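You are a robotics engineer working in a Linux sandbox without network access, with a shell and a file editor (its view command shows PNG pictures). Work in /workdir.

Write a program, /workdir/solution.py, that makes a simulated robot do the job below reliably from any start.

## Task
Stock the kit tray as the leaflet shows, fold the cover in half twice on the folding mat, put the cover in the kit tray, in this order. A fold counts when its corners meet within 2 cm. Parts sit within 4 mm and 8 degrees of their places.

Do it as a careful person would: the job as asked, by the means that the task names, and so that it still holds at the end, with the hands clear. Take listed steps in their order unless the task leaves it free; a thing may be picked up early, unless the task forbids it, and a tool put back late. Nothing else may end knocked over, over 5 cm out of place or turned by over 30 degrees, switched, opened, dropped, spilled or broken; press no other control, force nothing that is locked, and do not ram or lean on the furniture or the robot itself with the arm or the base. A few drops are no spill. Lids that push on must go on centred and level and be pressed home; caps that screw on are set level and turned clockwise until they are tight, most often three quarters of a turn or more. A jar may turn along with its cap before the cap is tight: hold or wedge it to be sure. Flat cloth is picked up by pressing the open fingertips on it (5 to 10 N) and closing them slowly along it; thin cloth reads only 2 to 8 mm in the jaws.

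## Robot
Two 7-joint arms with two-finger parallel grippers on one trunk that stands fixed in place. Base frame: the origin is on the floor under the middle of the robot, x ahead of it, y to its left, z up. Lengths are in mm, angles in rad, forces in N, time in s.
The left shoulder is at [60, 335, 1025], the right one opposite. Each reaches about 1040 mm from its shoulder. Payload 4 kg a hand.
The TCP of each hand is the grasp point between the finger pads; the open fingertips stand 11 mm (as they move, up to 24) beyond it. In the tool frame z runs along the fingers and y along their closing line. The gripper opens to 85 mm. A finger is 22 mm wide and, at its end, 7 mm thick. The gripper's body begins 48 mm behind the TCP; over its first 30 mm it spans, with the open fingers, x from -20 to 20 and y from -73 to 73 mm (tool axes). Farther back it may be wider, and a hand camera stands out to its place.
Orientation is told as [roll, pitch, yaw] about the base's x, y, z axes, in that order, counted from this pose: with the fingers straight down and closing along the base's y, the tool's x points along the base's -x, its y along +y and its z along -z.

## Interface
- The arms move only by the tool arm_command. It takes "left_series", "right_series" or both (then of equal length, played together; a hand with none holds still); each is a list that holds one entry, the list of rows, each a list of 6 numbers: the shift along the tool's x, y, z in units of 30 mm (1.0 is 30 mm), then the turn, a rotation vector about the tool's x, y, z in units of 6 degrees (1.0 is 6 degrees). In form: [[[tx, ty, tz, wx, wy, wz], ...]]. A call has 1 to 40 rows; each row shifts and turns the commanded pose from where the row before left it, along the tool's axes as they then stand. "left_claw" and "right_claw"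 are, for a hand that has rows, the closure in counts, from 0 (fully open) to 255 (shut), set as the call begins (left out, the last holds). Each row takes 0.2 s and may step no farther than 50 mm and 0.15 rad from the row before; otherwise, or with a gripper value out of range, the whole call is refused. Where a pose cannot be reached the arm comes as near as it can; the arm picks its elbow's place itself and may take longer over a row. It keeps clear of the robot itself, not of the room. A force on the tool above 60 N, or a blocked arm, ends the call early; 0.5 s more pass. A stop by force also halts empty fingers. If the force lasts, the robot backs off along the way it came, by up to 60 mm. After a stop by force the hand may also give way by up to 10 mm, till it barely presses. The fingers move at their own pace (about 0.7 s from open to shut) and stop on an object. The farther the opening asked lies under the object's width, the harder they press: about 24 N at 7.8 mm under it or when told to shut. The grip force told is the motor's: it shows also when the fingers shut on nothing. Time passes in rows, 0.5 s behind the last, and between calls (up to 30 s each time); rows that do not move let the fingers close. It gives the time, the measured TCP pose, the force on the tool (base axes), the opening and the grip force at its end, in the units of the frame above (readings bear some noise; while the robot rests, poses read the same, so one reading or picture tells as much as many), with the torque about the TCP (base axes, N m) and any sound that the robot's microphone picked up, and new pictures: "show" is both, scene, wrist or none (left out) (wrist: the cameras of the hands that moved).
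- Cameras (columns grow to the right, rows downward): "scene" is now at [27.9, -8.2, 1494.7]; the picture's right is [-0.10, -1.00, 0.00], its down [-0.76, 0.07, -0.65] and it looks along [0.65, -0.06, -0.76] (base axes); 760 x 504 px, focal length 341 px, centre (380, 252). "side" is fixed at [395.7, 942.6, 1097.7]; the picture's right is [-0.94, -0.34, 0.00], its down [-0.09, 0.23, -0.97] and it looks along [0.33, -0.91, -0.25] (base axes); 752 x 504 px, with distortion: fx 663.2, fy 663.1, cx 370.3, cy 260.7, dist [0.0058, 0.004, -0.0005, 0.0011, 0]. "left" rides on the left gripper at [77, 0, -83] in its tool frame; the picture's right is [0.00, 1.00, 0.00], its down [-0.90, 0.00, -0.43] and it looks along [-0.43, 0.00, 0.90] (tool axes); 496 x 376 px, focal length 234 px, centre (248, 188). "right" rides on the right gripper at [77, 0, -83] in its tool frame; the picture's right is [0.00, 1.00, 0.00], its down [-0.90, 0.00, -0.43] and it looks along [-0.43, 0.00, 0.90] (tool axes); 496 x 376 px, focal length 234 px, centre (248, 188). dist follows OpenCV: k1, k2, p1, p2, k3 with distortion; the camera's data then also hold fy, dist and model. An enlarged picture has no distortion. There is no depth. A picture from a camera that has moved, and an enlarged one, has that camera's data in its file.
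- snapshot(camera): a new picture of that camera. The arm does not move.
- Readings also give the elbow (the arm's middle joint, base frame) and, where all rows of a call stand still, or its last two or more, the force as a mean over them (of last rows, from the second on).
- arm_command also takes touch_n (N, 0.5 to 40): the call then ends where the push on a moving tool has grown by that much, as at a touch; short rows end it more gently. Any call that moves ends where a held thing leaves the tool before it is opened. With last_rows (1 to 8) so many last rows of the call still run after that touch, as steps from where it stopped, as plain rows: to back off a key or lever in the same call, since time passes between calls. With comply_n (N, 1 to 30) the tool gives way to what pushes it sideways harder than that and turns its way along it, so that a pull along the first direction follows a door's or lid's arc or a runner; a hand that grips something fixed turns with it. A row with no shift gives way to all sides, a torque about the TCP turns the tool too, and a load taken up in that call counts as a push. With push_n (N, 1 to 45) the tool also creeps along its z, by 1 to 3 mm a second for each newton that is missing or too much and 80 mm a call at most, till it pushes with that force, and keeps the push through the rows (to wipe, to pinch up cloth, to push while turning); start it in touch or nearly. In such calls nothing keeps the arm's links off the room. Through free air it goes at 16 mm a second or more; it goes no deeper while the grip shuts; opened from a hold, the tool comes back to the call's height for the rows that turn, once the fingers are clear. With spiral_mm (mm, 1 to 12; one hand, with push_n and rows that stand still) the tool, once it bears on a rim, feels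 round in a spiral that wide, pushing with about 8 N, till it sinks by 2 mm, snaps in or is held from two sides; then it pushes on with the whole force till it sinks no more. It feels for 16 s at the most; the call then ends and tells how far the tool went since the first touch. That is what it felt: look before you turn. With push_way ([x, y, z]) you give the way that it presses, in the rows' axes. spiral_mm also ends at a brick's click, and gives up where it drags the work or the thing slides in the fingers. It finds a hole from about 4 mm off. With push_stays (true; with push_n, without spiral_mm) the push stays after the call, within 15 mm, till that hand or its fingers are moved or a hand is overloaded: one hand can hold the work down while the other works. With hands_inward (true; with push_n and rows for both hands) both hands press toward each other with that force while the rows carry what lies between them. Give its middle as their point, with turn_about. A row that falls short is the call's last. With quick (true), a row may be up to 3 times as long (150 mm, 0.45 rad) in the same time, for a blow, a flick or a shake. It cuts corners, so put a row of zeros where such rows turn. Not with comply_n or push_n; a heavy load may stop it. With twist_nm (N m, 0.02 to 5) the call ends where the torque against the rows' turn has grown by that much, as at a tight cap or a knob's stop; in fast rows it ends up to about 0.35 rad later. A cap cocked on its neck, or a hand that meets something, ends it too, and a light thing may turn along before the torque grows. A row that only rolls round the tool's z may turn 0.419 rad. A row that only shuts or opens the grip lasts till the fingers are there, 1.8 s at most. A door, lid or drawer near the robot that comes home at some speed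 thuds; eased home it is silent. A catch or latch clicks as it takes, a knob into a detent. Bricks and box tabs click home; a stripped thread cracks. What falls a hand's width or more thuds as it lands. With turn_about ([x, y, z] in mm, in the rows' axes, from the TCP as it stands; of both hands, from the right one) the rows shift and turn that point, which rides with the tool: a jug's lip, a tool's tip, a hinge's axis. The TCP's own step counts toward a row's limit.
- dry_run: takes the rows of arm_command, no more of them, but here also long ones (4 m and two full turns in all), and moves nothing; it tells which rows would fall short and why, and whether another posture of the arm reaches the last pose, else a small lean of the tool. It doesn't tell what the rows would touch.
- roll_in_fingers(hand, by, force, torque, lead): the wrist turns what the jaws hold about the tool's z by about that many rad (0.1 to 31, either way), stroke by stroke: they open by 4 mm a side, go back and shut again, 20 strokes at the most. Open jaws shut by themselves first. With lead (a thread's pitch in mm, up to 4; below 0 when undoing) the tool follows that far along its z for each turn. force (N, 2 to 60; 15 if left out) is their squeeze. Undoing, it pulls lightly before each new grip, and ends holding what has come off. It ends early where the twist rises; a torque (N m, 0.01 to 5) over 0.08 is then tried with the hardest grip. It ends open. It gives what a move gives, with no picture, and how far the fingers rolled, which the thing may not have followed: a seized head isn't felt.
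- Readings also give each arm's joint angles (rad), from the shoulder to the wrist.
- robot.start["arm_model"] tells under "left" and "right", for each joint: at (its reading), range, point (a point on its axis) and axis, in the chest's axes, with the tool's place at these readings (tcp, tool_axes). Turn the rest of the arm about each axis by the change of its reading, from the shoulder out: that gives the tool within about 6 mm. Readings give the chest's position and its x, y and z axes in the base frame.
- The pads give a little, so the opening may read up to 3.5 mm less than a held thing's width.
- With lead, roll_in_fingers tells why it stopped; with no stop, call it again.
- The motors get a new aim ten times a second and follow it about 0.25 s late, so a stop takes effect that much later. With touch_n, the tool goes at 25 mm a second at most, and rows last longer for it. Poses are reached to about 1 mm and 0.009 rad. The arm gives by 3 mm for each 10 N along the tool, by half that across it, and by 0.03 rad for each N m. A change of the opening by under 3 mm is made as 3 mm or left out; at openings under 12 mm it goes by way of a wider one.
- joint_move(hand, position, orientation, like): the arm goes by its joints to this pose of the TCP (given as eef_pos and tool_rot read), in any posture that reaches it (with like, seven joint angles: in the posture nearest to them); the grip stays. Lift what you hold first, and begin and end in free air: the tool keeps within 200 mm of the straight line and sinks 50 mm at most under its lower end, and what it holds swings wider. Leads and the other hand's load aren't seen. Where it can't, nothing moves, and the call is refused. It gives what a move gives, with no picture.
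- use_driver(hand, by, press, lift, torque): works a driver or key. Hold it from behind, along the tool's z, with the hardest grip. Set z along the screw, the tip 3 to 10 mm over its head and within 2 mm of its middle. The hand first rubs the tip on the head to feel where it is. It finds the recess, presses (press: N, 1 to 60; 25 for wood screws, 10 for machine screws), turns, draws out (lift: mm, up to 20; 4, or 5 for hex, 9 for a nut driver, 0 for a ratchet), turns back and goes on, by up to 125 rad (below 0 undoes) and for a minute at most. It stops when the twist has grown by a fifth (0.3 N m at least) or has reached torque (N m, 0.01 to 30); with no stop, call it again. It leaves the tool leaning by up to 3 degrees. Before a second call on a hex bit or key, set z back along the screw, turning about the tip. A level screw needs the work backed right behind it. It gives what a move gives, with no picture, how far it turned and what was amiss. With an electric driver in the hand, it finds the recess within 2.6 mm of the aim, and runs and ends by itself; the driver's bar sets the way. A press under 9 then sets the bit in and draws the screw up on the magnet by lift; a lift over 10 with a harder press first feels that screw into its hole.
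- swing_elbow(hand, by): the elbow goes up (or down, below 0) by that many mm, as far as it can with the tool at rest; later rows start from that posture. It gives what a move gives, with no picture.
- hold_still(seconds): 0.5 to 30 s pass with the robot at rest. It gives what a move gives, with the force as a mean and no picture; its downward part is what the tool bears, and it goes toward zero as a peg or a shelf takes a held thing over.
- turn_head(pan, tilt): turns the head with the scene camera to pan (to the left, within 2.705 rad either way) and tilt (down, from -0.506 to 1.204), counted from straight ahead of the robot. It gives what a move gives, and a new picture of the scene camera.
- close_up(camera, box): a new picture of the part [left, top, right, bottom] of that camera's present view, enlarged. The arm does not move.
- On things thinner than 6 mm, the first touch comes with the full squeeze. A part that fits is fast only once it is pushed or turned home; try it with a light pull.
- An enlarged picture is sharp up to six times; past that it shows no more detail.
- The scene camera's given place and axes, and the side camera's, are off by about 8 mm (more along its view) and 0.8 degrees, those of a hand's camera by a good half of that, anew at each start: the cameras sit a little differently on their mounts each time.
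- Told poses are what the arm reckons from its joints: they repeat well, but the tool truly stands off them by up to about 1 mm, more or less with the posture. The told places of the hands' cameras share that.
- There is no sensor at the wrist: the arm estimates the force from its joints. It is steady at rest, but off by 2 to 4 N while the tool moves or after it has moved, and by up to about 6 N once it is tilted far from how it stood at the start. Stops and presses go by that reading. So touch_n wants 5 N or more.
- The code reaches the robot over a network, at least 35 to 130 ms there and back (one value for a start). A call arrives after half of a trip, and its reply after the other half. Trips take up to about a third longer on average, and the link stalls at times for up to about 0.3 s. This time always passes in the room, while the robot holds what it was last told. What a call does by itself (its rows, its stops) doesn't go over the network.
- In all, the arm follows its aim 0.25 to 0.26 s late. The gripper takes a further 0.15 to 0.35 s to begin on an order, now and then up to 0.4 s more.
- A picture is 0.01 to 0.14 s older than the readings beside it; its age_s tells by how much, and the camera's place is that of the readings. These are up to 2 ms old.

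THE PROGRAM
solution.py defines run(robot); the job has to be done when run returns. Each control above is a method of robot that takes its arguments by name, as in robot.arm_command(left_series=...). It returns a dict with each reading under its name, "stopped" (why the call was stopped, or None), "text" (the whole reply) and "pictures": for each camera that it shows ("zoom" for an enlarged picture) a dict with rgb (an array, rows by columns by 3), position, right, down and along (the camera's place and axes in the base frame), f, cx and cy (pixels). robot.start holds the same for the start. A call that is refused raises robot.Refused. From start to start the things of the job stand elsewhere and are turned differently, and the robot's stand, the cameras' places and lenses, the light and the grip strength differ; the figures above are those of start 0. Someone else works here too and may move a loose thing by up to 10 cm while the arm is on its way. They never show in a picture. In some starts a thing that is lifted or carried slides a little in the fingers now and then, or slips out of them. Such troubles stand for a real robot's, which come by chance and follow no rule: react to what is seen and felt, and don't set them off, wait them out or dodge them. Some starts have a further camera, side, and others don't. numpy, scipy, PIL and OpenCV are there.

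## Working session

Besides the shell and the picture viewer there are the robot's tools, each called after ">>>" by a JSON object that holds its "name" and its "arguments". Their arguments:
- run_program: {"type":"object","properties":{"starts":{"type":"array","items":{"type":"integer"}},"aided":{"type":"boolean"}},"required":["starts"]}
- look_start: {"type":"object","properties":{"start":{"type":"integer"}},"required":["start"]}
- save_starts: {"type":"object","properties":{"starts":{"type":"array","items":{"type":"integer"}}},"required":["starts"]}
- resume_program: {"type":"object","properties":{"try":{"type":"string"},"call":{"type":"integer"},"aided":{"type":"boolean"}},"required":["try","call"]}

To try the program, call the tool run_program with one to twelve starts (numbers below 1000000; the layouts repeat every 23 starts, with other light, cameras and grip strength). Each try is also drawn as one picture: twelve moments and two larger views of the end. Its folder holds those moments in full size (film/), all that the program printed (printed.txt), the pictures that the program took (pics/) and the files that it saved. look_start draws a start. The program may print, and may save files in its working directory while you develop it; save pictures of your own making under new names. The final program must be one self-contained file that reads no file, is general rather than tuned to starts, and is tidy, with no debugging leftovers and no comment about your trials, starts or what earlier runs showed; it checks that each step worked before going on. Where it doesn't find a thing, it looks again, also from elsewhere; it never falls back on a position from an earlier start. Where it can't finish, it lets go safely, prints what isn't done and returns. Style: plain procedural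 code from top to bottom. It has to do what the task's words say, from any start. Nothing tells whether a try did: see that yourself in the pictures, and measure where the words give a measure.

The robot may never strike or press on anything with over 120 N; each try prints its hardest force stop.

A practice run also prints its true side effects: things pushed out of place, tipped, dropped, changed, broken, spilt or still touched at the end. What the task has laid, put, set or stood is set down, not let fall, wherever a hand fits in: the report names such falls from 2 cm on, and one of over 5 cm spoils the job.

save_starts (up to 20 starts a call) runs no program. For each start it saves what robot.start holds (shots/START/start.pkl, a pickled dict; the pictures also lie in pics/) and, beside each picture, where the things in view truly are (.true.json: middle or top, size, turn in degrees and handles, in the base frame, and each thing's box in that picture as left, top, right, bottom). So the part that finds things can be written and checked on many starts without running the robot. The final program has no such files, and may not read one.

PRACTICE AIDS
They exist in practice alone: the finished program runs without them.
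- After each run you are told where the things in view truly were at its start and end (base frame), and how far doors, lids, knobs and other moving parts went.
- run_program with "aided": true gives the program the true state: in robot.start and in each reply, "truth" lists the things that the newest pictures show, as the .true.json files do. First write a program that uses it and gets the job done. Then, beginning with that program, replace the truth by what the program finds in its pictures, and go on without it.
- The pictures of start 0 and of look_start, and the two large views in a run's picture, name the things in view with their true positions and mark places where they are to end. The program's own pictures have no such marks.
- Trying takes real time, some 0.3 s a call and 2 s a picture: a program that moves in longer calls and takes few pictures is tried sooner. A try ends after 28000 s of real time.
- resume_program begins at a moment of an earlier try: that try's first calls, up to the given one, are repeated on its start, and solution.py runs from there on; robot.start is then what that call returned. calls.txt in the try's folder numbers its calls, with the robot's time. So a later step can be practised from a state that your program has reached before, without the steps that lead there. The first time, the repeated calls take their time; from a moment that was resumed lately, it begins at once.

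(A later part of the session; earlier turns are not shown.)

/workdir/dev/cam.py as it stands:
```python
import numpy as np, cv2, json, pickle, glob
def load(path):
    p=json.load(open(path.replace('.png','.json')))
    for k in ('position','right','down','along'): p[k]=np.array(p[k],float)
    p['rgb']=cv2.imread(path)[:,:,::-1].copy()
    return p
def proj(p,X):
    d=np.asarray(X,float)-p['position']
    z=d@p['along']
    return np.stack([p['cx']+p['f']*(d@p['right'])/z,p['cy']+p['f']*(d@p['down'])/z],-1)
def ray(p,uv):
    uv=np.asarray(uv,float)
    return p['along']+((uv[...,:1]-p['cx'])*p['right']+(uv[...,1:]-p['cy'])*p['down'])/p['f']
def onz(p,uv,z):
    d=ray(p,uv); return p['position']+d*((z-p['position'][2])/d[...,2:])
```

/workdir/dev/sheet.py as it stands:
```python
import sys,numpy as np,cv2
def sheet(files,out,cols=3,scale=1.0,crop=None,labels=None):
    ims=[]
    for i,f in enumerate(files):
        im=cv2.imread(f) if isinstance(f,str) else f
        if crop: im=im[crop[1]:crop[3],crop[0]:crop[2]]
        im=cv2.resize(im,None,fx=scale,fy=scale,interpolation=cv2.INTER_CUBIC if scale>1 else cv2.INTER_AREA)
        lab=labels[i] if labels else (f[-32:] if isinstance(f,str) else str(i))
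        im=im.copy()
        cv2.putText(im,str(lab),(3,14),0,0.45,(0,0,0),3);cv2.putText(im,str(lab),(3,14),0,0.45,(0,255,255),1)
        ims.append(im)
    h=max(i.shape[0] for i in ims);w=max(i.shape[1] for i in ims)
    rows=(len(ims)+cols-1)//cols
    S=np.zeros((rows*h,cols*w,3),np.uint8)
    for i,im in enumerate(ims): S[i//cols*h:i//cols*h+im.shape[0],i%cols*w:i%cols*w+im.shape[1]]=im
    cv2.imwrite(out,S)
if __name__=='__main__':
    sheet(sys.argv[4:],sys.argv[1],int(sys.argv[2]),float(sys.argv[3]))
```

```bash
cd /workdir; cat dev/vision.py dev/survey.py
```

```text
def camera_axes(picture):
    return np.column_stack([picture["right"], picture["down"], picture["along"]])


def corrected(picture, error):
    frame = camera_axes(picture)
    right, down, along = (frame @ turn(error[3:] / 1000)).T
    return dict(picture, position=picture["position"] + frame @ error[:3], right=right, down=down, along=along)


def developed(camera, picture):
    """The picture with its camera's mounting error and colour cast taken out."""
    rgb = np.asarray(picture["rgb"], np.float32) * np.float32(room["gain"][camera])
    return dict(corrected(picture, room["error"][camera]), rgb=rgb)


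def snap(robot, camera):
    return developed(camera, robot.snapshot(camera=camera)["pictures"][camera])


def zoom_on(robot, camera, picture, points):
    pixels = project(picture, points).reshape(-1, 2)
    size = np.array(picture["rgb"].shape[1::-1])
    low, high = np.clip(pixels.min(0), 0, size - 40), np.clip(pixels.max(0), 40, size)
    box = [int(value) for value in (*low, *np.maximum(high, low + 40))]
    return developed(camera, robot.close_up(camera=camera, box=box)["pictures"]["zoom"])


def project(picture, points):
    local = (np.asarray(points, float) - picture["position"]) @ camera_axes(picture)
    return local[..., :2] / np.maximum(local[..., 2:], 1.0) * picture["f"] + [picture["cx"], picture["cy"]]


def sight_line(picture, pixels):
    local = (np.asarray(pixels, float) - [picture["cx"], picture["cy"]]) / picture["f"]
    return local @ camera_axes(picture)[:, :2].T + picture["along"]


def on_level(picture, pixels, z):
    line = sight_line(picture, pixels)
    return picture["position"] + line * (z - picture["position"][2]) / line[..., 2:]


def at_level(points, z):
    points = np.asarray(points, float)[..., :2]
    return np.concatenate([points, np.full(points.shape[:-1] + (1,), float(z))], -1)


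def colours_at(picture, points):
    pixels = (project(picture, points) - 0.5).astype(np.float32)
    return cv2.remap(picture["rgb"], pixels[..., 0], pixels[..., 1], cv2.INTER_LINEAR)


def lattice(low, high, cell):
    return np.stack(np.meshgrid(*[np.arange(a, b, cell) for a, b in zip(low, high)], indexing="ij"), -1)


def plan_view(picture, grid, z):
    return colours_at(picture, at_level(grid, z))


def peak(scores):
    return np.unravel_index(np.argmax(scores), scores.shape)


def tint(rgb, first, second):
    return (rgb[..., first] - rgb[..., second]) / (rgb[..., first] + rgb[..., second] + 10)


def is_table(rgb):
    return (tint(rgb, 1, 0) > 0.1) & (tint(rgb, 2, 0) > 0.04) & (rgb[..., 1] > 25)


def is_pale(rgb):
    return (tint(rgb, 1, 0) < 0.08) & (tint(rgb, 0, 2) < 0.2) & (rgb[..., 1] > 55)


def is_webbing(rgb):
    return (tint(rgb, 1, 0) > 0.08) & (tint(rgb, 1, 2) > 0.035)


def is_red(rgb):
    return (tint(rgb, 0, 1) > 0.25) & (tint(rgb, 1, 2) < 0.17)


def is_thread(rgb):
    return (tint(rgb, 0, 1) > 0.1) & (tint(rgb, 1, 2) > 0.18)


def local_to_base(frame, points):
    points = np.asarray(points, float)
    return frame[:2] + points[..., :1] * heading(frame[2]) + points[..., 1:2] * heading(frame[2] + np.pi / 2)


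def base_to_local(frame, points):
    return (np.asarray(points, float)[..., :2] - frame[:2]) @ np.column_stack(
        [heading(frame[2]), heading(frame[2] + np.pi / 2)])


def outside(frame, size, points):
    return (np.abs(base_to_local(frame, points)) - size / 2).max(-1)


def table_level(pictures):
    """Roughly the table's height: just under the level at which the pictures agree best on what stands on it."""
    def agreement(z):
        views = np.array([plan_view(picture, lattice(*WORKSPACE, 8.0), z) for picture in pictures])
        table, other = is_table(views).sum(0), (is_pale(views) | (tint(views, 0, 2) > 0.3)).sum(0)
        return (table * (table - 1)).sum() / ((table * (table - 1 + other)).sum() + 1)

    return max(np.arange(600.0, 900.0, 8.0), key=agreement) - 8


def find_rectangle(pictures, size, z, beside=None):
    """Frame of the pale rectangle of this size that stands out from the table, or None."""
    grid, offsets = lattice(*WORKSPACE, 6.0), lattice((-360, -360), (361, 361), 6.0)
    views = np.array([plan_view(picture, grid, z) for picture in pictures])
    pale, table = is_pale(views).sum(0), is_table(views).sum(0)
    bare = cv2.findNonZero(cv2.erode(np.uint8(table > pale), np.ones((3, 3))))
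    if bare is None:
        return None
    top = cv2.dilate(cv2.fillConvexPoly(np.zeros(table.shape, np.uint8), cv2.convexHull(bare), 1), np.ones((7, 7)))
    evidence = np.float32(top * (pale - table) / np.maximum(pale + table, 1))
    if beside is not None:
        evidence[outside(beside, MAT_SIZE, grid) < 10] = 0
    best = 0.3, None
    for yaw in np.arange(-0.36, 0.37, 0.06):
        beyond = outside(vec(0, 0, yaw), size, offsets)
        inner, outer = (cv2.filter2D(evidence, -1, np.float32(band / band.sum()), borderType=cv2.BORDER_CONSTANT)
                        for band in (abs(beyond + 24) < 20, abs(beyond - 13) < 11))
        score = np.maximum(inner, 0) * (0.5 - outer / 2)
        if score.max() > best[0]:
            best = score.max(), np.r_[grid[peak(score)], yaw]
    return best[1]


def rim_points(picture, frame, size, z, span, raised):
    """Rows of [column, row, axis, side] where a pale rectangle's edge shows against the table."""
    found = []
    for axis, side in ((0, 1), (0, -1), (1, 1), (1, -1)):
        if raised and side * base_to_local(frame, picture["position"])[axis] > size[axis] / 2:
            continue
        along, across = np.arange(22 - size[1 - axis] / 2, size[1 - axis] / 2 - 21, 6.0), np.arange(-span, span, 0.25)
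        local = np.zeros((len(along), len(across), 2))
        local[..., axis], local[..., 1 - axis] = side * (size[axis] / 2 + across), along[:, None]
        points = at_level(local_to_base(frame, local), z)
        for line, row in zip(points, cv2.blur(colours_at(picture, points), (5, 1))):
            table = is_table(row)
            change = np.flatnonzero(~table[:-1] & table[1:])
            if len(change) != 1 or not 14 <= change[0] < len(row) - 16:
                continue
            line, row = line[change[0] - 14:change[0] + 16], row[change[0] - 14:change[0] + 16]
            top = np.argmax(row[:15, 0]) if raised else 0
            bright, dark = row[top, 0] if raised else row[:5, 0].mean(), row[-5:, 0].mean()
            if is_pale(row[top]) and is_table(row[-1]) and bright > 1.4 * dark:
                index = top + np.clip((row[top:, 0] - dark) / (bright - dark) * 2 - 0.5, 0, 1).sum() - 0.5
                found.append(np.r_[project(picture, line[0] + index * (line[1] - line[0])), axis, side])
    return np.reshape(found, (-1, 4))


def rim_misses(picture, marks, frame, size, z):
    local = base_to_local(frame, on_level(picture, marks[:, :2], z))
    axis = marks[:, 2].astype(int)
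    return marks[:, 3] * local[np.arange(len(marks)), axis] - size[axis] / 2


def fit_rim(pictures, frame, size, z, raised):
    """The rectangle's frame refined from its edges, or None if they do not show where they should."""
    for span in (20, 9):
        marks = [rim_points(picture, frame, size, z, span, raised) for picture in pictures]
        if min(sum((found[:, 2] == axis).sum() for found in marks) for axis in (0, 1)) < 6:
            return None
        fit = least_squares(lambda state: np.concatenate([rim_misses(picture, found, state, size, z)
                                                          for picture, found in zip(pictures, marks)]),
                            frame, loss="soft_l1", f_scale=0.5, x_scale=[1, 1, 0.005])
        frame = fit.x
    return frame if np.median(np.abs(fit.fun)) < 1 else None


def ring_mean(image, cell, inner, outer):
    reach = int(outer / cell) * cell
    radius = np.linalg.norm(lattice((-reach, -reach), (reach + 0.1, reach + 0.1), cell), axis=-1)
    ring = np.float32((radius >= inner) & (radius <= outer))
    return cv2.filter2D(np.float32(image), -1, ring / ring.sum())


def round_scores(picture, kind, grid, z, apart=0.7):
    """How well the top of a spool, coil or reel fits at each point of a grid with 2 mm cells."""
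    view, radius = plan_view(picture, grid, z), PARTS[kind][0] / 2
    face = is_webbing(view) if kind == "coil" else is_pale(view)
    dark = 1 - ring_mean(view[..., 1], 2, 0, 4) / (ring_mean(view[..., 1], 2, 9, 14) + 1)
    alone = 1 - apart * ring_mean(face, 2, radius + 2, radius + 6)
    return np.clip(dark / 0.6, 0, 1) * ring_mean(face, 2, 9, radius - 2) ** 2 * alone


def hole_in(picture, guess, span=4.0, plane=np.eye(3)):
    """Centre and half axes of the hole near the guess, as they appear in the plane's x and y, or None."""
    def light(points):
        return colours_at(picture, guess + points @ plane[:, :2].T)[..., 1]

    grid = lattice((-span - 9, -span - 9), (span + 9.1, span + 9.1), 0.5)
    shade = np.log(light(grid) + 8)
    step = (ring_mean(shade, 0.5, 6.5, 8.5) - ring_mean(shade, 0.5, 3.5, 5.5)) * (np.abs(grid).max(-1) <= span)
    centre, ways, radii = grid[peak(step)], heading(np.arange(48) * np.pi / 24).T, np.arange(3.0, 9.0, 0.04)
    terms = np.column_stack([np.ones(48), ways, ways[:, 0] ** 2 - ways[:, 1] ** 2])
    for _ in range(2):
        slope = np.diff(cv2.GaussianBlur(light(centre + ways[:, None] * radii[:, None]), (41, 1), 7), axis=1)
        edge = radii[np.argmax(slope, axis=1)]
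        fit = least_squares(lambda shape: terms @ shape - edge, vec(HOLE, 0, 0, 0), loss="soft_l1", f_scale=0.08)
        centre = centre + fit.x[1:3]
    if step.max() < 0.15 or np.percentile(np.abs(fit.fun), 60) > 0.6:
        return None
    return guess + plane[:, :2] @ centre, fit.x[0] + fit.x[3], fit.x[0] - fit.x[3]


def solid(kind, trim=(0, 0)):
    """Points that span a part, about its middle; the box's x runs across its width."""
    width, height, _ = PARTS[kind]
    if kind == "box":
        return (lattice((0, 0, 0), (2, 2, 2), 1).reshape(-1, 3) - 0.5) * [width, BOX_LENGTH, height]
    return np.array([(*(width / 2 - trim[0]) * heading(angle), side * (height / 2 - trim[1]))
                     for angle in np.arange(24) * np.pi / 12 for side in (-1, 1)])


def pixel_hull(picture, points):
    return cv2.convexHull(np.int32(project(picture, points).clip(-9999, 9999)))


def body_outline(picture, colour, hidden=()):
    """The convex outline, in pixels, of the largest patch of this colour outside the hidden solids, or None."""
    mask = np.uint8(colour(cv2.blur(picture["rgb"], (2, 2))))
    for points in hidden:
        cv2.fillConvexPoly(mask, pixel_hull(picture, points), 0)
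    mask = cv2.morphologyEx(mask, cv2.MORPH_OPEN, np.ones((3, 3), np.uint8))
    count, labels, stats, _ = cv2.connectedComponentsWithStats(cv2.dilate(mask, np.ones((5, 5), np.uint8)))
    if count < 2 or stats[1:, 4].max() < 200:
        return None
    rows, columns = np.nonzero((labels == 1 + np.argmax(stats[1:, 4])) & (mask > 0))
    return cv2.convexHull(np.int32(np.column_stack([columns, rows])))[:, 0] * 1.0


def hull_misses(picture, outline, points):
    """How far, in mm, a solid with these points overlaps the outline in 24 directions."""
    ways = heading(np.arange(24) * np.pi / 12)
    depth = (points[np.argsort(points[:, 2])[len(points) // 2:]].mean(0) - picture["position"]) @ picture["along"]
    return ((project(picture, points) @ ways).max(0) - (outline @ ways).max(0) - 1.3) * depth / picture["f"] - 0.4


def box_misses(picture, outline, top, frame):
    return hull_misses(picture, outline, top + (solid("box") - UP * PARTS["box"][1] / 2) @ frame.T)


def find_box(pictures, z):
    """Frame of the standing tack box (yaw across its width) whose top is on this level, or None."""
    fits = []
    for picture in pictures:
        outline = body_outline(picture, is_red)
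        for yaw in np.arange(0 if outline is None else 3) * np.pi / 3:
            fits.append(least_squares(lambda state: box_misses(picture, outline, at_level(state, z), turn(UP * state[2])),
                                      np.r_[on_level(picture, outline.mean(0), z - 20)[:2], yaw],
                                      loss="soft_l1", x_scale=[1, 1, 0.03], max_nfev=25))
    best = min(fits, key=lambda fit: fit.cost, default=None)
    return best.x if best is not None and np.percentile(np.abs(best.fun), 80) < 2.5 else None


def find_parts(pictures):
    """The parts that stand outside the tray, each as (kind, frame)."""
    grid, parts = lattice((380, -950), (1050, 500), 2.0), []
    loose = (outside(room["tray"], TRAY_SIZE, grid) > 8) & (grid[..., 0] < room["tray"][0] + 130)
    scores = {kind: loose * sum(cv2.dilate(round_scores(picture, kind, grid, room["table"] + PARTS[kind][1]), np.ones((3, 3)))
                                for picture in pictures) for kind in ("spool", "coil", "reel")}
    while len(parts) < 5:
        wanted = [kind for kind in scores if sum(k == kind for k, _ in parts) < sum(step[0] == kind for step in KIT)]
        kind = max(wanted, key=lambda name: scores[name].max())
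        if scores[kind].max() < 1.25:
            break
        place = grid[peak(cv2.GaussianBlur(scores[kind], (0, 0), 1))]
        parts.append((kind, np.r_[place, 0]))
        for score in scores.values():
            score[np.linalg.norm(grid - place, axis=-1) < 36] = 0
    box = find_box(pictures, room["table"] + PARTS["box"][1])
    return parts + [("box", box)] * int(box is not None and outside(room["tray"], TRAY_SIZE, box) > 8)


def calibrate(shots, spans, parts=()):
    """Fit the cameras' mounting errors, the mat, the tray and the table's height to edges and holes."""
    holes = [(PARTS[kind][1], frame[:2]) for kind, frame in parts if kind != "box"]
    state = np.concatenate([room["error"][camera] for camera in CAMERAS]
                           + [room["mat"], room["tray"], [room["table"]]] + [place for _, place in holes])
    spread = np.r_[[3] * 3, [5] * 3, [3] * 3, [5] * 3, [5, 5, 10], [9] * 3]

    def view(state, camera, picture):
        return corrected(picture, state[6 * CAMERAS.index(camera):][:6] - room["error"][camera])

    def rims(state):
        return (state[18:21], MAT_SIZE, state[24] + MAT_TOP), (state[21:24], TRAY_SIZE, state[24] + TRAY_RIM)

    def hole_top(state, index):
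        return np.r_[state[25 + 2 * index:27 + 2 * index], state[24] + holes[index][0]]

    def misses(state):
        found = [0.3 * state[:18] / spread, 0.003 * (state - first)[18:]]
        for (camera, picture), edges, spots in zip(shots, marks, sightings):
            picture = view(state, camera, picture)
            found += [0.3 * rim_misses(picture, edge, *rim) for edge, rim in zip(edges, rims(state))]
            found += [project(picture, hole_top(state, index)) - pixel for index, pixel in spots]
        return np.concatenate(found)

    first, shots = state, [(camera, developed(camera, picture)) for camera, picture in shots]
    for span in spans:
        marks, sightings = [], []
        for camera, picture in shots:
            picture = view(state, camera, picture)
            marks.append([rim_points(picture, *rim, span, raised) for raised, rim in enumerate(rims(state))])
            spots = [(index, hole_in(picture, hole_top(state, index))) for index in range(len(holes))]
            sightings.append([(index, project(picture, hole[0])) for index, hole in spots
                              if hole is not None and abs(hole[1] - HOLE) + abs(hole[2] - HOLE) < 1.5])
        scale = np.r_[spread, [3, 3, 0.01] * 2, [3] * (len(state) - 24)]
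        state = least_squares(misses, state, loss="soft_l1", f_scale=span / 30, x_scale=scale, max_nfev=15).x
    room.update(error=dict(zip(CAMERAS, state[:18].reshape(3, 6))), mat=state[18:21], tray=state[21:24], table=state[24])
    return np.median(np.abs(misses(state)))


def balance_colours(shots):
    grid = lattice(*WORKSPACE, 6.0)
    grey = (outside(room["mat"], MAT_SIZE, grid) < -15) | (outside(room["tray"], TRAY_SIZE, grid) < -30)
    for camera in CAMERAS:
        rgb = np.concatenate([plan_view(developed(camera, picture), grid, room["table"])[grey]
                              for name, picture in shots if name == camera])
        rgb = rgb[is_pale(rgb) & (rgb.max(1) < 245)]
        if len(rgb) > 200:
            room["gain"][camera] = room["gain"][camera] * np.median(rgb[:, 1:2] / rgb, axis=0)


def right_edge(pictures):
    """The y at which the table ends on the right; a wall may stand anywhere beyond it."""
    grid = lattice((room["tray"][0] - 260, -1100), (room["tray"][0] + 40, room["tray"][1]), 3.0)
    table = is_table(np.array([plan_view(picture, grid, room["table"]) for picture in pictures])).any(0)
    ends = [grid[0, np.argmax(np.convolve(row, np.ones(4), "same") > 3), 1] for row in table if row.sum() > 8]
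    return float(np.median(ends)) if ends else room["wall"]


def over_tray(x, y, z, yaw, lean=0.0):
    """A pose of the right hand given in the tray's frame, leaning towards its camera's side."""
    yaw += room["tray"][2]
    return np.r_[local_to_base(room["tray"], (x, y)), room["table"] + z, yaw, -lean * heading(yaw)]


def parked(hand):
    return vec(430, 600 if hand == "left" else -300, room["table"] + 260, home_yaw(hand), 0, 0)


def face_head(robot, place):
    pan = bearing(place[:2] - vec(30, 0))
    return note(robot.turn_head(pan=pan, tilt=0.83))["pictures"]["scene"]


def find_mat_and_tray(shots):
    pictures = [developed(camera, picture) for camera, picture in shots]
    table = table_level(pictures)
    mat = find_rectangle(pictures, MAT_SIZE, table)
    tray = None if mat is None else find_rectangle(pictures, TRAY_SIZE, table + 15, mat)
    if tray is not None:
        room.update(mat=mat, tray=tray, table=table)
    return tray is not None


def survey(robot):
    """Look at the table from several sides, calibrate the cameras on it and list the loose parts."""
    shots = [(camera, robot.start["pictures"][camera]) for camera in CAMERAS]
    sides = [0, 500, -500]
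    while not find_mat_and_tray(shots):
        if not sides:
            raise RuntimeError("the folding mat and the kit tray were not found")
        shots.append(("scene", face_head(robot, vec(720, sides.pop(0)))))
    room["wall"] = room["tray"][1] - 300
    room["scene"] = face_head(robot, room["mat"][:2] - vec(0, 120))
    mat, table, shots = room["mat"], room["table"], []
    lefts = [reaching("left", vec(mat[0] + x, mat[1] + y, table + z), yaw, least=lean) for x, y, z, yaw, lean in
             ((-70, 150, 280, 1.6, 0), (-130, 120, 290, 3.1, 0.35), (-150, 200, 170, 3.1, 0.2), (-70, 0, 280, 4.6, 0))]
    rights = [over_tray(*pose) for pose in ((-200, 110, 300, -1.57), (-265, -150, 300, -3.14, 0.3), (-200, 0, 170, -3.14, 0.25),
                                            (-200, -50, 290, -4.6), (-265, 150, 300, -3.14, 0.3))]
    for left, right in zip(lefts + [None], rights):
        move(robot, {"left": parked("left") if left is None else left, "right": right}, rest=2, grip={"left": 85, "right": 85})
        shots += [(hand, robot.snapshot(camera=hand)["pictures"][hand]) for hand in ("right", "left")[:1 + (left is not None)]]
    shots.append(("scene", robot.snapshot(camera="scene")["pictures"]["scene"]))
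    find_mat_and_tray(shots)
    balance_colours(shots)
    calibrate(shots, (36, 24, 14))
    views = [developed(camera, picture) for camera, picture in shots if camera == "right"]
    if calibrate(shots, (9, 9), find_parts(views)) > 0.6:
        raise RuntimeError("the cameras could not be calibrated on the mat and the tray")
    views = [developed(camera, picture) for camera, picture in shots if camera == "right"]
    room.update(wall=right_edge(views), parts=find_parts(views))


def look_again(robot, height=300):
    """Find the tray and the loose parts anew, from four places above them."""
    views = []
    for x, y in ((-275, -150), (-275, 0), (-275, 170), (-130, 0)):
        pose = over_tray(x, y, height, -np.pi, 0.3)
        pose[1] = max(pose[1], room["wall"] + 150)
        move(robot, {"right": pose}, rest=2, grip={"right": 85})
        views.append(snap(robot, "right"))
    level = room["table"] + TRAY_RIM
    for tray in (room["tray"], find_rectangle(views, TRAY_SIZE, level, room["mat"])):
        tray = None if tray is None else fit_rim(views, tray, TRAY_SIZE, level, True)
        if tray is not None:
            room["tray"] = tray
            break
    room["parts"] = find_parts(views)
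    return views
```

```bash
cd /workdir; cat dev/stock.py dev/rescue.py
```

```text
def hand_points(pose, width):
    """Points on the outside of the fingers, the wrist and the hand camera."""
    tip, half = tip_length(width), width / 2
    knuckle = np.clip(half + 35, 64, 73)
    points = [(x, half + y, z) for z in np.arange(tip, tip - 38, -6) for x in (-11, 0, 11) for y in (0, 4, 7.5)]
    points += [(x, half + 13.5, z) for z in np.arange(tip - 6, tip - 38, -6) for x in (-8, 0, 8)]
    points += [(a * x, y, z) for z in (tip - 39, -35, -48, -78) for a in (-1, 0, 1)
               for x, y in ((20, half + 2), (20, half + 18), (14, min(knuckle, half + 34 - z - 25)))]
    points += [(x, -y, z) for x, y, z in points]
    points += [(*radius * heading(angle), z) for z, radius in ((-80, 38), (-115, 40), (-150, 47), (-200, 47), (-310, 52))
               for angle in np.arange(0, 6.2, 0.4)]
    points += [(x, y, z) for x in (60, 80, 98) for y in (-16, 0, 16) for z in (-60, -105)]
    return pose[:3] + np.array(points) @ axes(pose).T


def gap_to(points, kind, frame, foot=0.0):
    width, height, _ = PARTS[kind]
    if kind == "box":
        beside = outside(frame, vec(width, BOX_LENGTH), points)
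    else:
        beside = np.linalg.norm(points[:, :2] - frame[:2], axis=1) - width / 2
    return np.maximum(beside, points[:, 2] - room["table"] - foot - height).min()


def clearance(pose, width, others):
    """The least gap between the hand and the wall, the table, the tray, its kit and the other parts."""
    points = hand_points(pose, width)
    beside = (np.abs(base_to_local(room["tray"], points)[:, None] - TRAY_BLOCKS[:, :2]) - TRAY_BLOCKS[:, 2:4]).max(-1)
    gaps = [np.maximum(beside, points[:, 2:] - room["table"] - TRAY_BLOCKS[:, 4]).min(),
            points[:, 1].min() - room["wall"], points[:, 2].min() - room["table"] + 3]
    gaps += [gap_to(points, kind, place_in_tray(y), TRAY_FLOOR + foot) for kind, y, foot in room["stocked"]]
    return min(gaps + [gap_to(points, *part) for part in others])


def place_in_tray(y):
    return np.r_[local_to_base(room["tray"], (PEG_ROW, y)), room["tray"][2] + np.pi / 2]


def grasp_pose(kind, place, foot, yaw, lean, width):
    """The pose whose fingertips hold a part that stands on this level."""
    height = PARTS[kind][2] + tip_length(width) * np.cos(lean) + 5 * abs(lean)
    return np.r_[place[:2], foot + height, yaw, -lean * heading(yaw)]


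def plan_grasp(kind, frame, others, near):
    """Yaw, lean, width across the jaws and opening of the best grasp: clear, upright and near the given yaw."""
    if kind == "box":
        ways = [(wrap(frame[2], np.pi / 2) - quarter * np.pi / 2) for quarter in range(5)]
        ways = [(yaw, BOX_LENGTH if abs(np.cos(yaw - frame[2])) > 0.5 else PARTS[kind][0]) for yaw in ways]
    else:
        ways = [(yaw, PARTS[kind][0]) for yaw in -np.pi / 12 * np.arange(2, 21)]
    best = (np.inf, None)
    for lean in (0, 0.1, -0.1, 0.2, -0.2, 0.3, 0.45, 0.6):
        for (yaw, width), spare in ((way, spare) for way in ways if -5.4 < way[0] < -0.1 for spare in (18, 10)):
            cost = 25 * abs(lean) + abs(yaw - near) - 0.2 * spare + 12 * (width == BOX_LENGTH)
            pose, jaws = grasp_pose(kind, frame, room["table"], yaw, lean, width), min(width + spare, 85)
            if cost < best[0] and within_reach("right", shifted(pose, z=70)):
                cost += 2 * max(7 - clearance(pose, jaws, others), 0)
                best = min(best, (cost, (yaw, lean, width, jaws)), key=lambda entry: entry[0])
    return best[1]


def placing_yaw(kind, y, foot, lean):
    width, floor = PARTS[kind][0], room["table"] + TRAY_FLOOR + foot
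    yaws = room["tray"][2] - (vec(np.pi) if kind == "box" else np.arange(0.6, 5.3, 0.05))
    return max(yaws, key=lambda yaw: min(clearance(grasp_pose(kind, place_in_tray(y), floor, yaw, lean, width), width + 7,
                                                   room["parts"]), 5) - 0.4 * abs(yaw + 2.3))


def check_tray(robot, yaw):
    """Measure the tray with the hand turned as it will be when placing, so that the camera's error cancels."""
    pose = over_tray(*(vec(-50, 0) + 50 * heading(yaw)), 160, yaw, 0.3)
    if not move(robot, {"right": pose}, rest=2, grip={"right": 85}):
        return False
    tray = fit_rim([snap(robot, "right")], room["tray"], TRAY_SIZE, room["table"] + TRAY_RIM, True)
    LOG('tray', room["tray"], tray)
    if tray is not None:
        room["tray"] = tray
    return tray is not None


def spot_part(picture, kind, frame, radius):
    """The part's frame if the picture shows it within this distance of where it is expected."""
    level = room["table"] + PARTS[kind][1]
    if kind == "box":
        found = find_box([picture], level)
    else:
        grid = lattice(frame[:2] - 50, frame[:2] + 50, 2.0)
        scores = round_scores(picture, kind, grid, level) * (np.linalg.norm(grid - frame[:2], axis=-1) < radius)
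        hole = hole_in(picture, at_level(grid[peak(scores)], level)) if scores.max() > 0.25 else None
        found = None if hole is None else np.r_[hole[0][:2], 0]
    return found if found is not None and norm(found[:2] - frame[:2]) < radius else None


def rise(robot, height):
    """Go straight up, and only then back from the wall and from the limit of the arm's reach."""
    pose = here("right")
    top = shifted(pose, z=max(room["table"] + height - pose[2], 0))
    top = shifted(top, x=0 if within_reach("right", top) else -25, y=max(0, room["wall"] + 100 - pose[1]))
    return move(robot, {"right": [shifted(pose, z=min(70, top[2] - pose[2])), top]})


def approach(robot, pose, jaws):
    """Bring the open hand to 70 mm over a grasp; it turns only where it is well clear of the wall."""
    high = shifted(pose, y=max(0, room["wall"] + 150 - pose[1]), z=110)
    return move(robot, {"right": [shifted(high, x=0 if within_reach("right", high) else -25), shifted(pose, z=70)]},
                rest=2, grip={"right": jaws})


def close_on(robot, pose, width, jaws):
    move(robot, {"right": pose}, step=10, touch_n=8)
    if now["stopped"]:
        return False
    stay(robot, ["right"], 4, grip={"right": 0})
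    if abs(opening("right") - width) < 6:
        return True
    stay(robot, ["right"], 3, grip={"right": jaws})
    return False


def pick_part(robot, part, yaw, lean, width, jaws):
    """Grip a part that stands on the table, looking twice on the way down in case it has been moved."""
    kind, frame = part
    top = room["table"] + PARTS[kind][1]
    if not approach(robot, grasp_pose(kind, frame, room["table"], yaw, lean, width), jaws):
        return False
    for radius in (10, 5):
        found = spot_part(snap(robot, "right"), kind, frame, radius)
        LOG('spot', found)
        if found is None:
            return False
        yaw += wrap(found[2] - frame[2], np.pi)
        frame, pose = found, grasp_pose(kind, found, room["table"], yaw, lean, width)
        if radius == 10:
            move(robot, {"right": shifted(pose, z=top + 10 + tip_length(jaws) - pose[2])}, rest=2)
    if not close_on(robot, pose, width, jaws):
        return False
    room["parts"] = [other for other in room["parts"] if other is not part]
    place, tool = measured("right")
    room["held"] = dict(kind=kind, width=width, lean=lean, top=tool.T @ (at_level(frame, top) - place), hole=None,
                        axes=tool.T @ turn(UP * (here("right")[3] + np.pi / 2 * (width != BOX_LENGTH))))
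    check_hold(robot)
    return True


def check_hold(robot):
    """Measure where the held part's top is in the tool's axes; False if the part is gone or askew."""
    held = room["held"]
    if abs(opening("right") - held["width"]) > 6:
        return False
    place, tool = measured("right")
    top, lie, picture = place + tool @ held["top"], tool @ held["axes"], snap(robot, "right")
    if held["kind"] == "box":
        outline = body_outline(picture, is_red)
        if outline is None:
            return False
        fit = least_squares(lambda s: box_misses(picture, outline, top + tool @ s[:3], turn(tool[:, 1] * s[3]) @ lie),
                            np.zeros(4), loss="soft_l1", x_scale=[1, 1, 1, 0.03])
        LOG('hold box', held["top"], fit.x, np.percentile(np.abs(fit.fun), 80))
        held["top"] = held["top"] + fit.x[:3]
        return abs(fit.x[3]) < 0.12
    picture = zoom_on(robot, "right", picture, top + lattice((-22, -22), (23, 23), 44) @ lie[:, :2].T)
    hole = hole_in(picture, top, 12, lie)
    if hole is None:
        LOG('hold none')
        return False
    held["hole"] = held["hole"] or hole[1:]
    scale, squeeze = held["hole"][0] / hole[1], hole[2] / hole[1] * held["hole"][0] / held["hole"][1]
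    LOG('hold', held["top"], 'level', tool.T @ (hole[0] - place), 'scale %.3f squeeze %.3f' % (scale, squeeze), np.array(hole[1:]))
    if norm(hole[0] - top) > 1 or abs(scale - 1) > 0.02:
        top = picture["position"] + (hole[0] - picture["position"]) * scale
    else:
        top = hole[0]
    held["top"] = tool.T @ (top - place)
    return abs(squeeze - 1) < 0.1


def holding_at(place, foot, yaw):
    """The pose that puts the held part's foot on this level over the place."""
    held = room["held"]
    pose = np.r_[place[:2], foot + PARTS[held["kind"]][1], yaw, -held["lean"] * heading(yaw)]
    pose[:3] -= axes(pose) @ held["top"]
    return pose


def carry_to(robot, place, yaw):
    """Carry the held part over the place, no higher than it takes to clear what stands on the way."""
    start, turned = here("right"), here("right")[3]
    way = np.linspace(start[:2], place[:2], 20)
    things = [(frame, PARTS[kind][1]) for kind, frame in room["parts"]]
    things += [(place_in_tray(y), TRAY_FLOOR + foot + PARTS[kind][1]) for kind, y, foot in room["stocked"]]
    tops = [top for frame, top in things if np.linalg.norm(way - frame[:2], axis=1).min() < 80]
    foot = room["table"] + max(tops + [PEG_TOP]) + 9
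    origin = start[:3] + axes(start) @ room["held"]["top"]
    route = [holding_at(origin, foot, turned), holding_at(place, foot, yaw)]
    if start[1] < room["wall"] + 130:
        route.insert(1, holding_at(vec(origin[0], room["wall"] + 130), foot, turned))
    return move(robot, {"right": route}, step=28, rest=1)


def let_go(robot):
    stay(robot, ["right"], 3, grip={"right": min(opening("right") + 6.5, 85)})
    room["held"] = None
    rise(robot, 140)


def seat_part(robot, y, foot, yaw):
    """Carry the held part to its place in the tray and slide it home. True if it got there."""
    place, floor = place_in_tray(y), room["table"] + TRAY_FLOOR + foot
    entry = room["table"] + (TRAY_RIM if room["held"]["kind"] == "box" else PEG_TOP)
    if not (carry_to(robot, place, yaw) and check_hold(robot)):
        return False
    picture, level = snap(robot, "right"), room["table"] + TRAY_RIM
    marks = rim_points(picture, room["tray"], TRAY_SIZE, level, 12, True)
    LOG('rim', len(marks), np.median(rim_misses(picture, marks, room["tray"], TRAY_SIZE, level)) if len(marks) else None)
    seat = holding_at(place, floor, yaw)
    if not move(robot, {"right": holding_at(place, entry + 4, yaw)}, step=20, rest=1):
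        return False
    move(robot, {"right": shifted(seat, z=-6)}, step=5, touch_n=7)
    if here("right")[2] > seat[2] + 10:
        stay(robot, ["right"], 3, push_n=10, spiral_mm=5, push_way=(axes(seat).T @ -UP).tolist())
    LOG('seated', here("right") - seat)
    return here("right")[2] < seat[2] + 10


def stock_part(robot, kind, y, foot):
    near = placing_yaw(kind, y, foot, 0)
    plans = [(part, plan_grasp(*part, [other for other in room["parts"] if other is not part], near))
             for part in room["parts"] if part[0] == kind]
    plans = sorted(((part, plan) for part, plan in plans if plan is not None), key=lambda entry: abs(entry[1][1]))
    if not plans:
        return False
    part, plan = plans[0]
    LOG('plan', part, np.array(plan))
    if not (check_tray(robot, placing_yaw(kind, y, foot, plan[1])) and pick_part(robot, part, *plan)):
        return False
    return plan[2] != BOX_LENGTH and seat_part(robot, y, foot, placing_yaw(kind, y, foot, plan[1]))


def label_is_upright(pictures, middle, frame):
    """Whether the large word on the box's sides stands over the small print, counted along the frame's z."""
    face, heights, white = lattice((-28, -19), (28.1, 19.1), 1.0), np.arange(-19, 20), 1e-9 + np.zeros(39)
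    for picture, side in ((picture, side) for picture in pictures for side in (-1, 1)):
        facing = side * frame[:, 0] @ unit(picture["position"] - middle)
        rgb = colours_at(picture, middle + side * PARTS["box"][0] / 2 * frame[:, 0] + face @ frame[:, 1:].T)
        if facing > 0.3 and is_red(rgb).mean() > 0.4:
            redness = tint(rgb, 0, 1)
            white += facing * np.clip(np.percentile(redness, 70) - redness - 0.05, 0, 1).mean(0)
    LOG('label', np.int32(white / white.max() * 9))
    return np.convolve(white, np.ones(11), "same").argmax() > 19


def known_parts():
    """Kind and middle of each part that is known to stand on the table or in the tray."""
    return ([(kind, at_level(frame, room["table"] + PARTS[kind][1] / 2)) for kind, frame in room["parts"]]
            + [(kind, at_level(place_in_tray(y), room["table"] + TRAY_FLOOR + foot + PARTS[kind][1] / 2)) for kind, y, foot in room["stocked"]])


def block(frame, size, height):
    corners = local_to_base(frame, (lattice((0, 0), (2, 2), 1).reshape(-1, 2) - 0.5) * size)
    return np.r_[at_level(corners, room["table"]), at_level(corners, room["table"] + height)]


def fit_fallen(pictures, kind, near):
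    """Middle and axes of a part, however it lies, from its outlines in the pictures, or None."""
    def misses(state, frame):
        points = state[:3] + solid(kind, (2, 2.5) if kind == "spool" else (0, 0)) @ (turn(state[3:]) @ frame).T
        overlaps = np.concatenate([hull_misses(picture, outline, points) for picture, outline in seen])
        return np.r_[np.minimum(overlaps, 0.4 * overlaps), state[3:]]

    hidden = [middle + solid(name, (-2, -1)) for name, middle in known_parts() if name != "box"] * (kind in ("coil", "reel"))
    hidden += [block(room["mat"], MAT_SIZE + 8, 40)] * (kind != "box") + [block(room["tray"], TRAY_SIZE + 6, TRAY_RIM + 1)] * (kind == "reel")
    window, colour = block(*near, 60), dict(spool=is_thread, coil=is_webbing, reel=is_pale, box=is_red)[kind]
    seen = [(picture, body_outline(masked(picture, window), colour, hidden)) for picture in pictures]
    seen = [(picture, outline) for picture, outline in seen
            if outline is not None and outline.min() > 1 and (outline.max(0) < np.array(picture["rgb"].shape[1::-1]) - 2).all()]
    if len(seen) < 2:
        return None
    start = np.r_[np.median([on_level(picture, outline.mean(0), room["table"] + 25) for picture, outline in seen], axis=0), 0, 0, 0]
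    frames = [turn(UP * yaw) @ turn(tip) for yaw in np.arange(4) * np.pi / 4 for tip in np.pi / 2 * np.diag([1, 1, 0])]
    fit, frame = min(((least_squares(misses, start, args=(frame,), loss="cauchy", f_scale=1.5, x_scale=[1] * 3 + [0.03] * 3, max_nfev=30), frame)
                      for frame in frames), key=lambda entry: entry[0].cost)
    LOG('fallen fit', len(seen), np.percentile(np.abs(fit.fun), [50, 80]))
    middle, frame = fit.x[:3], turn(fit.x[3:]) @ frame
    if np.median(np.abs(fit.fun)) > 1.6 or not 0 < middle[2] - room["table"] < 90:
        return None
    upright = label_is_upright(pictures, middle, frame) if kind == "box" else frame[2, 2] > 0
    return middle, frame if upright else frame * [1, -1, -1]


def masked(picture, points):
    """The picture with everything but the solid that these points span blacked out."""
    mask = cv2.fillConvexPoly(np.zeros(picture["rgb"].shape[:2], np.uint8), pixel_hull(picture, points), 1)
    return dict(picture, rgb=picture["rgb"] * mask[..., None])


def find_stray_reel(pictures):
    """Middle and axes of a reel in the tray, which only its hole tells from the pale floor, or None."""
    grid, levels = lattice(room["tray"][:2] - 190, room["tray"][:2] + 190, 2.0), room["table"] + np.arange(26, 80, 4)
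    scores = np.array([np.sort([round_scores(picture, "reel", grid, level, 0) for picture in pictures], axis=0)[:-1].sum(0) for level in levels])
    tops = [middle + UP * PARTS[kind][1] / 2 for kind, middle in known_parts()]
    while scores.max() > 0.7:
        level, row, column = peak(scores)
        top = at_level(grid[row, column], levels[level])
        holes = [hole_in(picture, top) for picture in pictures if all(norm(project(picture, top) - project(picture, other)) > 12 for other in tops)]
        LOG('stray', top, round(scores.max(), 2), [hole and np.round(hole[1:], 1).tolist() for hole in holes])
        if sum(hole is not None and abs(hole[1] - HOLE) + abs(hole[2] - HOLE) < 1.6 for hole in holes) > 1:
            return top - UP * PARTS["reel"][1] / 2, np.eye(3)
        scores[:, np.linalg.norm(grid - top[:2], axis=-1) < 12] = 0
    return None


def find_fallen(pictures, kind, near=None):
    """A part that is not among the known ones, looked for around the place, or on all the table about the tray."""
    window = (np.r_[near[:2], 0], 110) if near is not None else (np.r_[room["tray"][:2] - (70, 10), 0], (430, 580))
    return fit_fallen(pictures, kind, window) or (find_stray_reel(pictures) if kind == "reel" else None)


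def pitched(place, yaw, lean):
    return np.r_[place, yaw, -lean * heading(yaw)]


def ways_to_grip(kind, frame):
    """For each level line that the jaws can close along: yaw, width, and the axis to be stood upright or level."""
    width, height, _ = PARTS[kind]
    if kind == "box":
        lines = [(frame[:, 0], width, 2), (frame[:, 1], BOX_LENGTH, 2), (frame[:, 2], height, 0)]
    elif abs(frame[2, 2]) < 0.97:
        lines = [(unit(np.cross(UP, frame[:, 2])), width, 2)]
    else:
        lines = [(np.r_[heading(angle), 0], width, 2) for angle in np.arange(12) * np.pi / 12]
    return [(yaw, width, axis) for line, width, axis in lines if abs(line[2]) < 0.6
            for yaw in bearing(line) + np.pi * np.arange(-3.5, 1) if -6 < yaw < 0]


def plan_rescue(kind, middle, frame):
    """Grip, opening, width and the lean at which the part is then put down: upright if that can be done at once."""
    best = np.inf, None
    for yaw, width, axis in ways_to_grip(kind, frame):
        tilt = np.arctan2(frame[:2, axis] @ heading(yaw), frame[2, axis])
        for lean, along, depth, spare in product((0, 0.3, -0.3, -0.6, -0.75, 0.8, 0.95), (0, -9, 9, -18, 18), (6, 0, -6), (18, 9)):
            if abs(along) > 9 * (kind in ("spool", "box")) * (1 + (abs(lean) < 0.4)):
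                continue
            jaws = min(width + spare, 85)
            pose = pitched(middle + np.r_[along * heading(yaw), -depth], yaw, lean)
            pose[:3] -= (tip_length(width) - 8) * axes(pose)[:, 2]
            for quarters in range(-2, 3):
                last = lean - tilt + quarters * np.pi / 2
                askew = (abs(quarters) if kind == "box" else quarters % 2) if axis == 2 else 1.2
                cost = (20 * askew + 3 * abs(lean) + 3 * abs(last) + 0.3 * abs(along) + 0.4 * (6 - depth) - 0.3 * spare
                        + 0.5 * abs(yaw + 2.6) + 2 * CHANCE.random())
                if -0.85 < last < 1 and cost < best[0] and within_reach("right", pose) and within_reach("right", shifted(pose, z=90)):
                    cost += 10 * max(4 - min(clearance(pose, gap, room["parts"]) for gap in (jaws, width)), 0)
                    best = min(best, (cost, (pose, jaws, width, last)), key=lambda entry: entry[0])
    LOG('rescue plan', best, best[1] and clearance(best[1][0], best[1][1], room['parts']))
    return best[1]


def free_spots():
    return local_to_base(room["tray"], [(-225, y) for y in range(-160, 240, 30)] + [(x, 215) for x in (-160, -120, -60)])


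def rescue(robot, kind, middle):
    """Take up a part that has fallen, from wherever it lies, and put it on a free spot, turned toward upright."""
    views = []
    for x, y, lean in ((-110, 0, 0.3), (-20, -45, 0.1), (-20, 45, 0.1), (20, 0, -0.1)):
        pose = pitched(at_level((middle[0] + x, max(middle[1] + y, room["wall"] + 110)), room["table"] + 170), -np.pi, lean)
        move(robot, {"right": pose}, rest=2, grip={"right": 85})
        views.append(snap(robot, "right"))
    found = find_fallen(views, kind, middle)
    LOG('fallen', kind, found and (found[0], found[1][:, 2]), [(t['centre'], t['yaw'], t['tilt']) for t in _D['all'] or [] if t['name'].endswith(kind)])
    plan = found and plan_rescue(kind, *found)
    if not plan or not approach(robot, plan[0], plan[1]):
        return
    (middle, frame), (pose, jaws, width, lean) = found, plan
    move(robot, {"right": pose}, step=8, touch_n=7)
    stay(robot, ["right"], 4, grip={"right": 0})
    if abs(opening("right") - width) < 10:
        place, tool = measured("right")
        put_down(robot, kind, tool.T @ (middle - place) * [1, 0, 1], tool.T @ frame, lean)
    stay(robot, ["right"], 3, grip={"right": min(max(opening("right") + 10, jaws * (opening("right") < 5)), 85)})
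    rise(robot, 170)


def put_down(robot, kind, middle, frame, lean):
    """Lower a held part, whose middle and axes are given in the tool's, onto the best free spot."""
    options = []
    for spot, yaw in product(free_spots(), -np.pi / 6 * np.arange(1, 12)):
        pose = pitched(at_level(spot, room["table"]), yaw, lean)
        lie = axes(pose) @ frame
        pose[:3] += UP * (solid(kind) @ lie[2]).max() - axes(pose) @ middle
        handy = lie[:2, 2] @ (-0.4, 0.9)
        if within_reach("right", pose) and within_reach("right", shifted(pose, z=90)):
            space = min([norm(spot - other[:2]) for _, other in room["parts"]] + [110])
            options.append((space / 4 + 3 * min(clearance(pose, opening("right") + 10, room["parts"]), 8) - abs(yaw - here("right")[3])
                            - norm(spot - here("right")[:2]) / 60 + 12 * (handy if kind == "box" else abs(handy)), pose))
    pose = max(options, key=lambda option: option[0])[1]
    high = room["table"] + 135
    lifted = shifted(here("right"), z=max(high - here("right")[2], 30))
    route = [lifted, shifted(lifted, y=max(0, room["wall"] + 150 - lifted[1])), shifted(pose, z=high - pose[2]), shifted(pose, z=18)]
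    if move(robot, {"right": route}, step=28, rest=1):
        move(robot, {"right": shifted(pose, z=-14)}, step=4, touch_n=6)


def sits_in_place(robot, kind, y, foot):
    """Look at a part that has been let go in the tray."""
    place, level = place_in_tray(y), room["table"] + TRAY_FLOOR + foot + PARTS[kind][1]
    move(robot, {"right": over_tray(PEG_ROW - 60, y, 170, -np.pi, 0.1)}, rest=2, grip={"right": 85})
    picture = snap(robot, "right")
    if kind == "box":
        found = find_box([picture], level)
        LOG('C sits', kind, None if found is None else found - place)
        return found is not None and norm(found[:2] - place[:2]) < 8 and abs(wrap(found[2] - place[2], np.pi)) < 0.15
    ring = at_level(place[:2] + (PARTS[kind][0] / 2 - 6) * heading(np.arange(36) * np.pi / 18).T, level)
    hole = hole_in(picture, at_level(place, level))
    LOG('C sits', kind, foot, (is_webbing if kind == "coil" else is_pale)(colours_at(picture, ring[None])).mean(), hole and (hole[0][:2] - place[:2], np.array(hole[1:])))
    return (is_webbing if kind == "coil" else is_pale)(colours_at(picture, ring[None])).mean() > 0.6


def is_missing(kind):
    return sum(part[0] == kind for part in room["parts"] + room["stocked"]) < sum(step[0] == kind for step in KIT)


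def stock_tray(robot):
    for kind, y, foot in KIT:
        for attempt in range(9):
            TAG(kind, y, foot, attempt)
            if stock_part(robot, kind, y, foot):
                let_go(robot)
                if sits_in_place(robot, kind, y, foot):
                    room["stocked"].append((kind, y, foot))
                    break
            stay(robot, ["right"], 2)
            if room["held"] and opening("right") > 15:
                held = room["held"]
                put_down(robot, kind, held["top"] - held["axes"][:, 2] * PARTS[kind][1] / 2, held["axes"], held["lean"])
                let_go(robot)
            room["held"] = None
            rise(robot, 150)
            views = look_again(robot, 300 - 50 * (attempt % 2))
            for _ in range(3):
                fallen = is_missing(kind) and find_fallen(views, kind)
                if not fallen:
                    break
                rescue(robot, kind, fallen[0])
                views = look_again(robot, 300)
        else:
            raise RuntimeError("the %s could not be put into the tray" % kind)


def begin(robot):
    note(robot.start)
    room.update(arm_model=robot.start["arm_model"], wall=-560.0, stocked=[], held=None,
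                error={camera: np.zeros(6) for camera in CAMERAS}, gain={camera: np.ones(3) for camera in CAMERAS})
```

```bash
cd /workdir; cat dev/data.py; cat dev/t_pick.py; grep -h "C view\|C delta" runs/050_start95/log.txt | cut -c1-200; ls runs | tail -16
```

```text
import json,glob,sys,cv2,numpy as np
sys.path.insert(0,'/workdir/dev')
from cam import load
from sheet import sheet
np.set_printoptions(precision=2,suppress=True,linewidth=200)
def calls(run):
    """list of (call dict, {cam: picture})"""
    out=[]; files=sorted(glob.glob(run+'/pics/*.png')); nums=sorted({f.split('/')[-1][:3] for f in files})
    C=[json.loads(l) for l in open(run+'/calls.jsonl')]
    if len(nums)==len(C)+1: C=[{'n':0,'tag':'start','truth':None}]+C
    assert len(nums)==len(C),(len(nums),len(C))
    class L(dict):
        def __getitem__(s,k): return load(dict.__getitem__(s,k))
    return [(c,L({f.split('_')[-1][:-4]:f for f in files if f.split('/')[-1][:3]==n})) for c,n in zip(C,nums)]
def env(*files):
    g={}
    for f in files: exec(compile(open('/workdir/dev/'+f).read(),f,'exec'),g)
    return g
M={0:192,1:142,6:192,9:292,11:192,14:192,22:242,2:192,3:192,4:192,5:192,7:242,8:242,10:292,12:242,13:192,15:192,16:92,17:242,18:192,19:192,20:292,21:292}
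# usage: t_pick.py cols scale run:n:cam ...
from data import *
F=[];L=[];cache={}
for a in sys.argv[3:]:
    r,ns,cam=a.split(':')
    if r not in cache: cache[r]={c['n']:(c,p) for c,p in calls('/workdir/runs/'+r)}
    lo,hi=(map(int,ns.split('-')) if '-' in ns else (int(ns),int(ns)))
    for n in range(lo,hi+1):
        if n in cache[r]:
            c,p=cache[r][n]
            for k in p:
                if k[0] in cam: F.append(dict.__getitem__(p,k)); L.append('%s #%d %s %s'%(r[9:],n,k[0],c['tag']))
F=[cv2.imread(f) for f in F]; F=[cv2.resize(f,(500,int(500*f.shape[0]/f.shape[1])),interpolation=cv2.INTER_AREA) for f in F]
print(len(F)); sheet(F,'/tmp/a.png',int(sys.argv[1]),float(sys.argv[2]),labels=L)
C view #329 True left [671.347412109375, 160.205810546875, 0.07390325540178955] (-40, 75) 200 0 [2, 1, 0, 3]
C view #332 True left [671.347412109375, 160.205810546875, 0.07390325540178955] (20, -10) 200 0 [2, 1, 0, 3]
C view #335 True left [671.347412109375, 160.205810546875, 0.07390325540178955] (10, 150) 180 0.3 [2, 1, 0, 3]
C delta seen w36.5 692,164 1,-2,2 -13,-7,4 -22,-34,8 gap 41
C delta top pinch 6.0 w36.5 692,164 1,-6,6 -20,-39,11 -15,-60,27 gap 67
C view #345 True left [671.347412109375, 160.205810546875, 0.07390325540178955] (-40, 75) 200 0 [2, 1, 0, 3]
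C view #348 True left [671.347412109375, 160.205810546875, 0.07390325540178955] (20, -10) 200 0 [2, 1, 0, 3]
C delta seen w36.5 692,164 1,-1,2 -9,7,4 -5,-7,19 gap 21
C delta top pinch 2.8 w36.5 692,164 1,-2,2 -10,1,4 16,-13,20 gap 34
C view #358 True left [671.347412109375, 160.205810546875, 0.07390325540178955] (-40, 75) 200 0 [2, 1, 0, 3]
C view #361 True left [671.347412109375, 160.205810546875, 0.07390325540178955] (20, -10) 200 0 [2, 1, 0, 3]
C delta seen w36.5 692,164 1,-1,2 -5,18,3 2,4,20 gap 23
C delta pinched w4.0 692,158 1,-1,2 -5,19,2 0,4,17 gap 22
C delta end w85.2 734,-260 0,0,1 -3,31,2 -6,14,12 gap 31
C view #380 True right [725.7234497070312, -226.61041259765625, 0.013603305403727006] (-40, 75) 200 0 [2, 1, 0, 3]
C view #383 True right [725.7234497070312, -226.61041259765625, 0.013603305403727006] (20, -10) 200 0 [2, 1, 0, 3]
C view #386 True right [725.7234497070312, -226.61041259765625, 0.013603305403727006] (10, 150) 180 0.3 [2, 1, 0, 3]
C delta seen w85.2 734,-260 0,0,1 -3,31,2 -6,14,12 gap 31
047_start71
047_start85
048_start43
049_start43
050_start62
050_start79
050_start90
050_start91
050_start92
050_start93
050_start94
050_start95
050_start96
050_start97
050_start98
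050_start99
```

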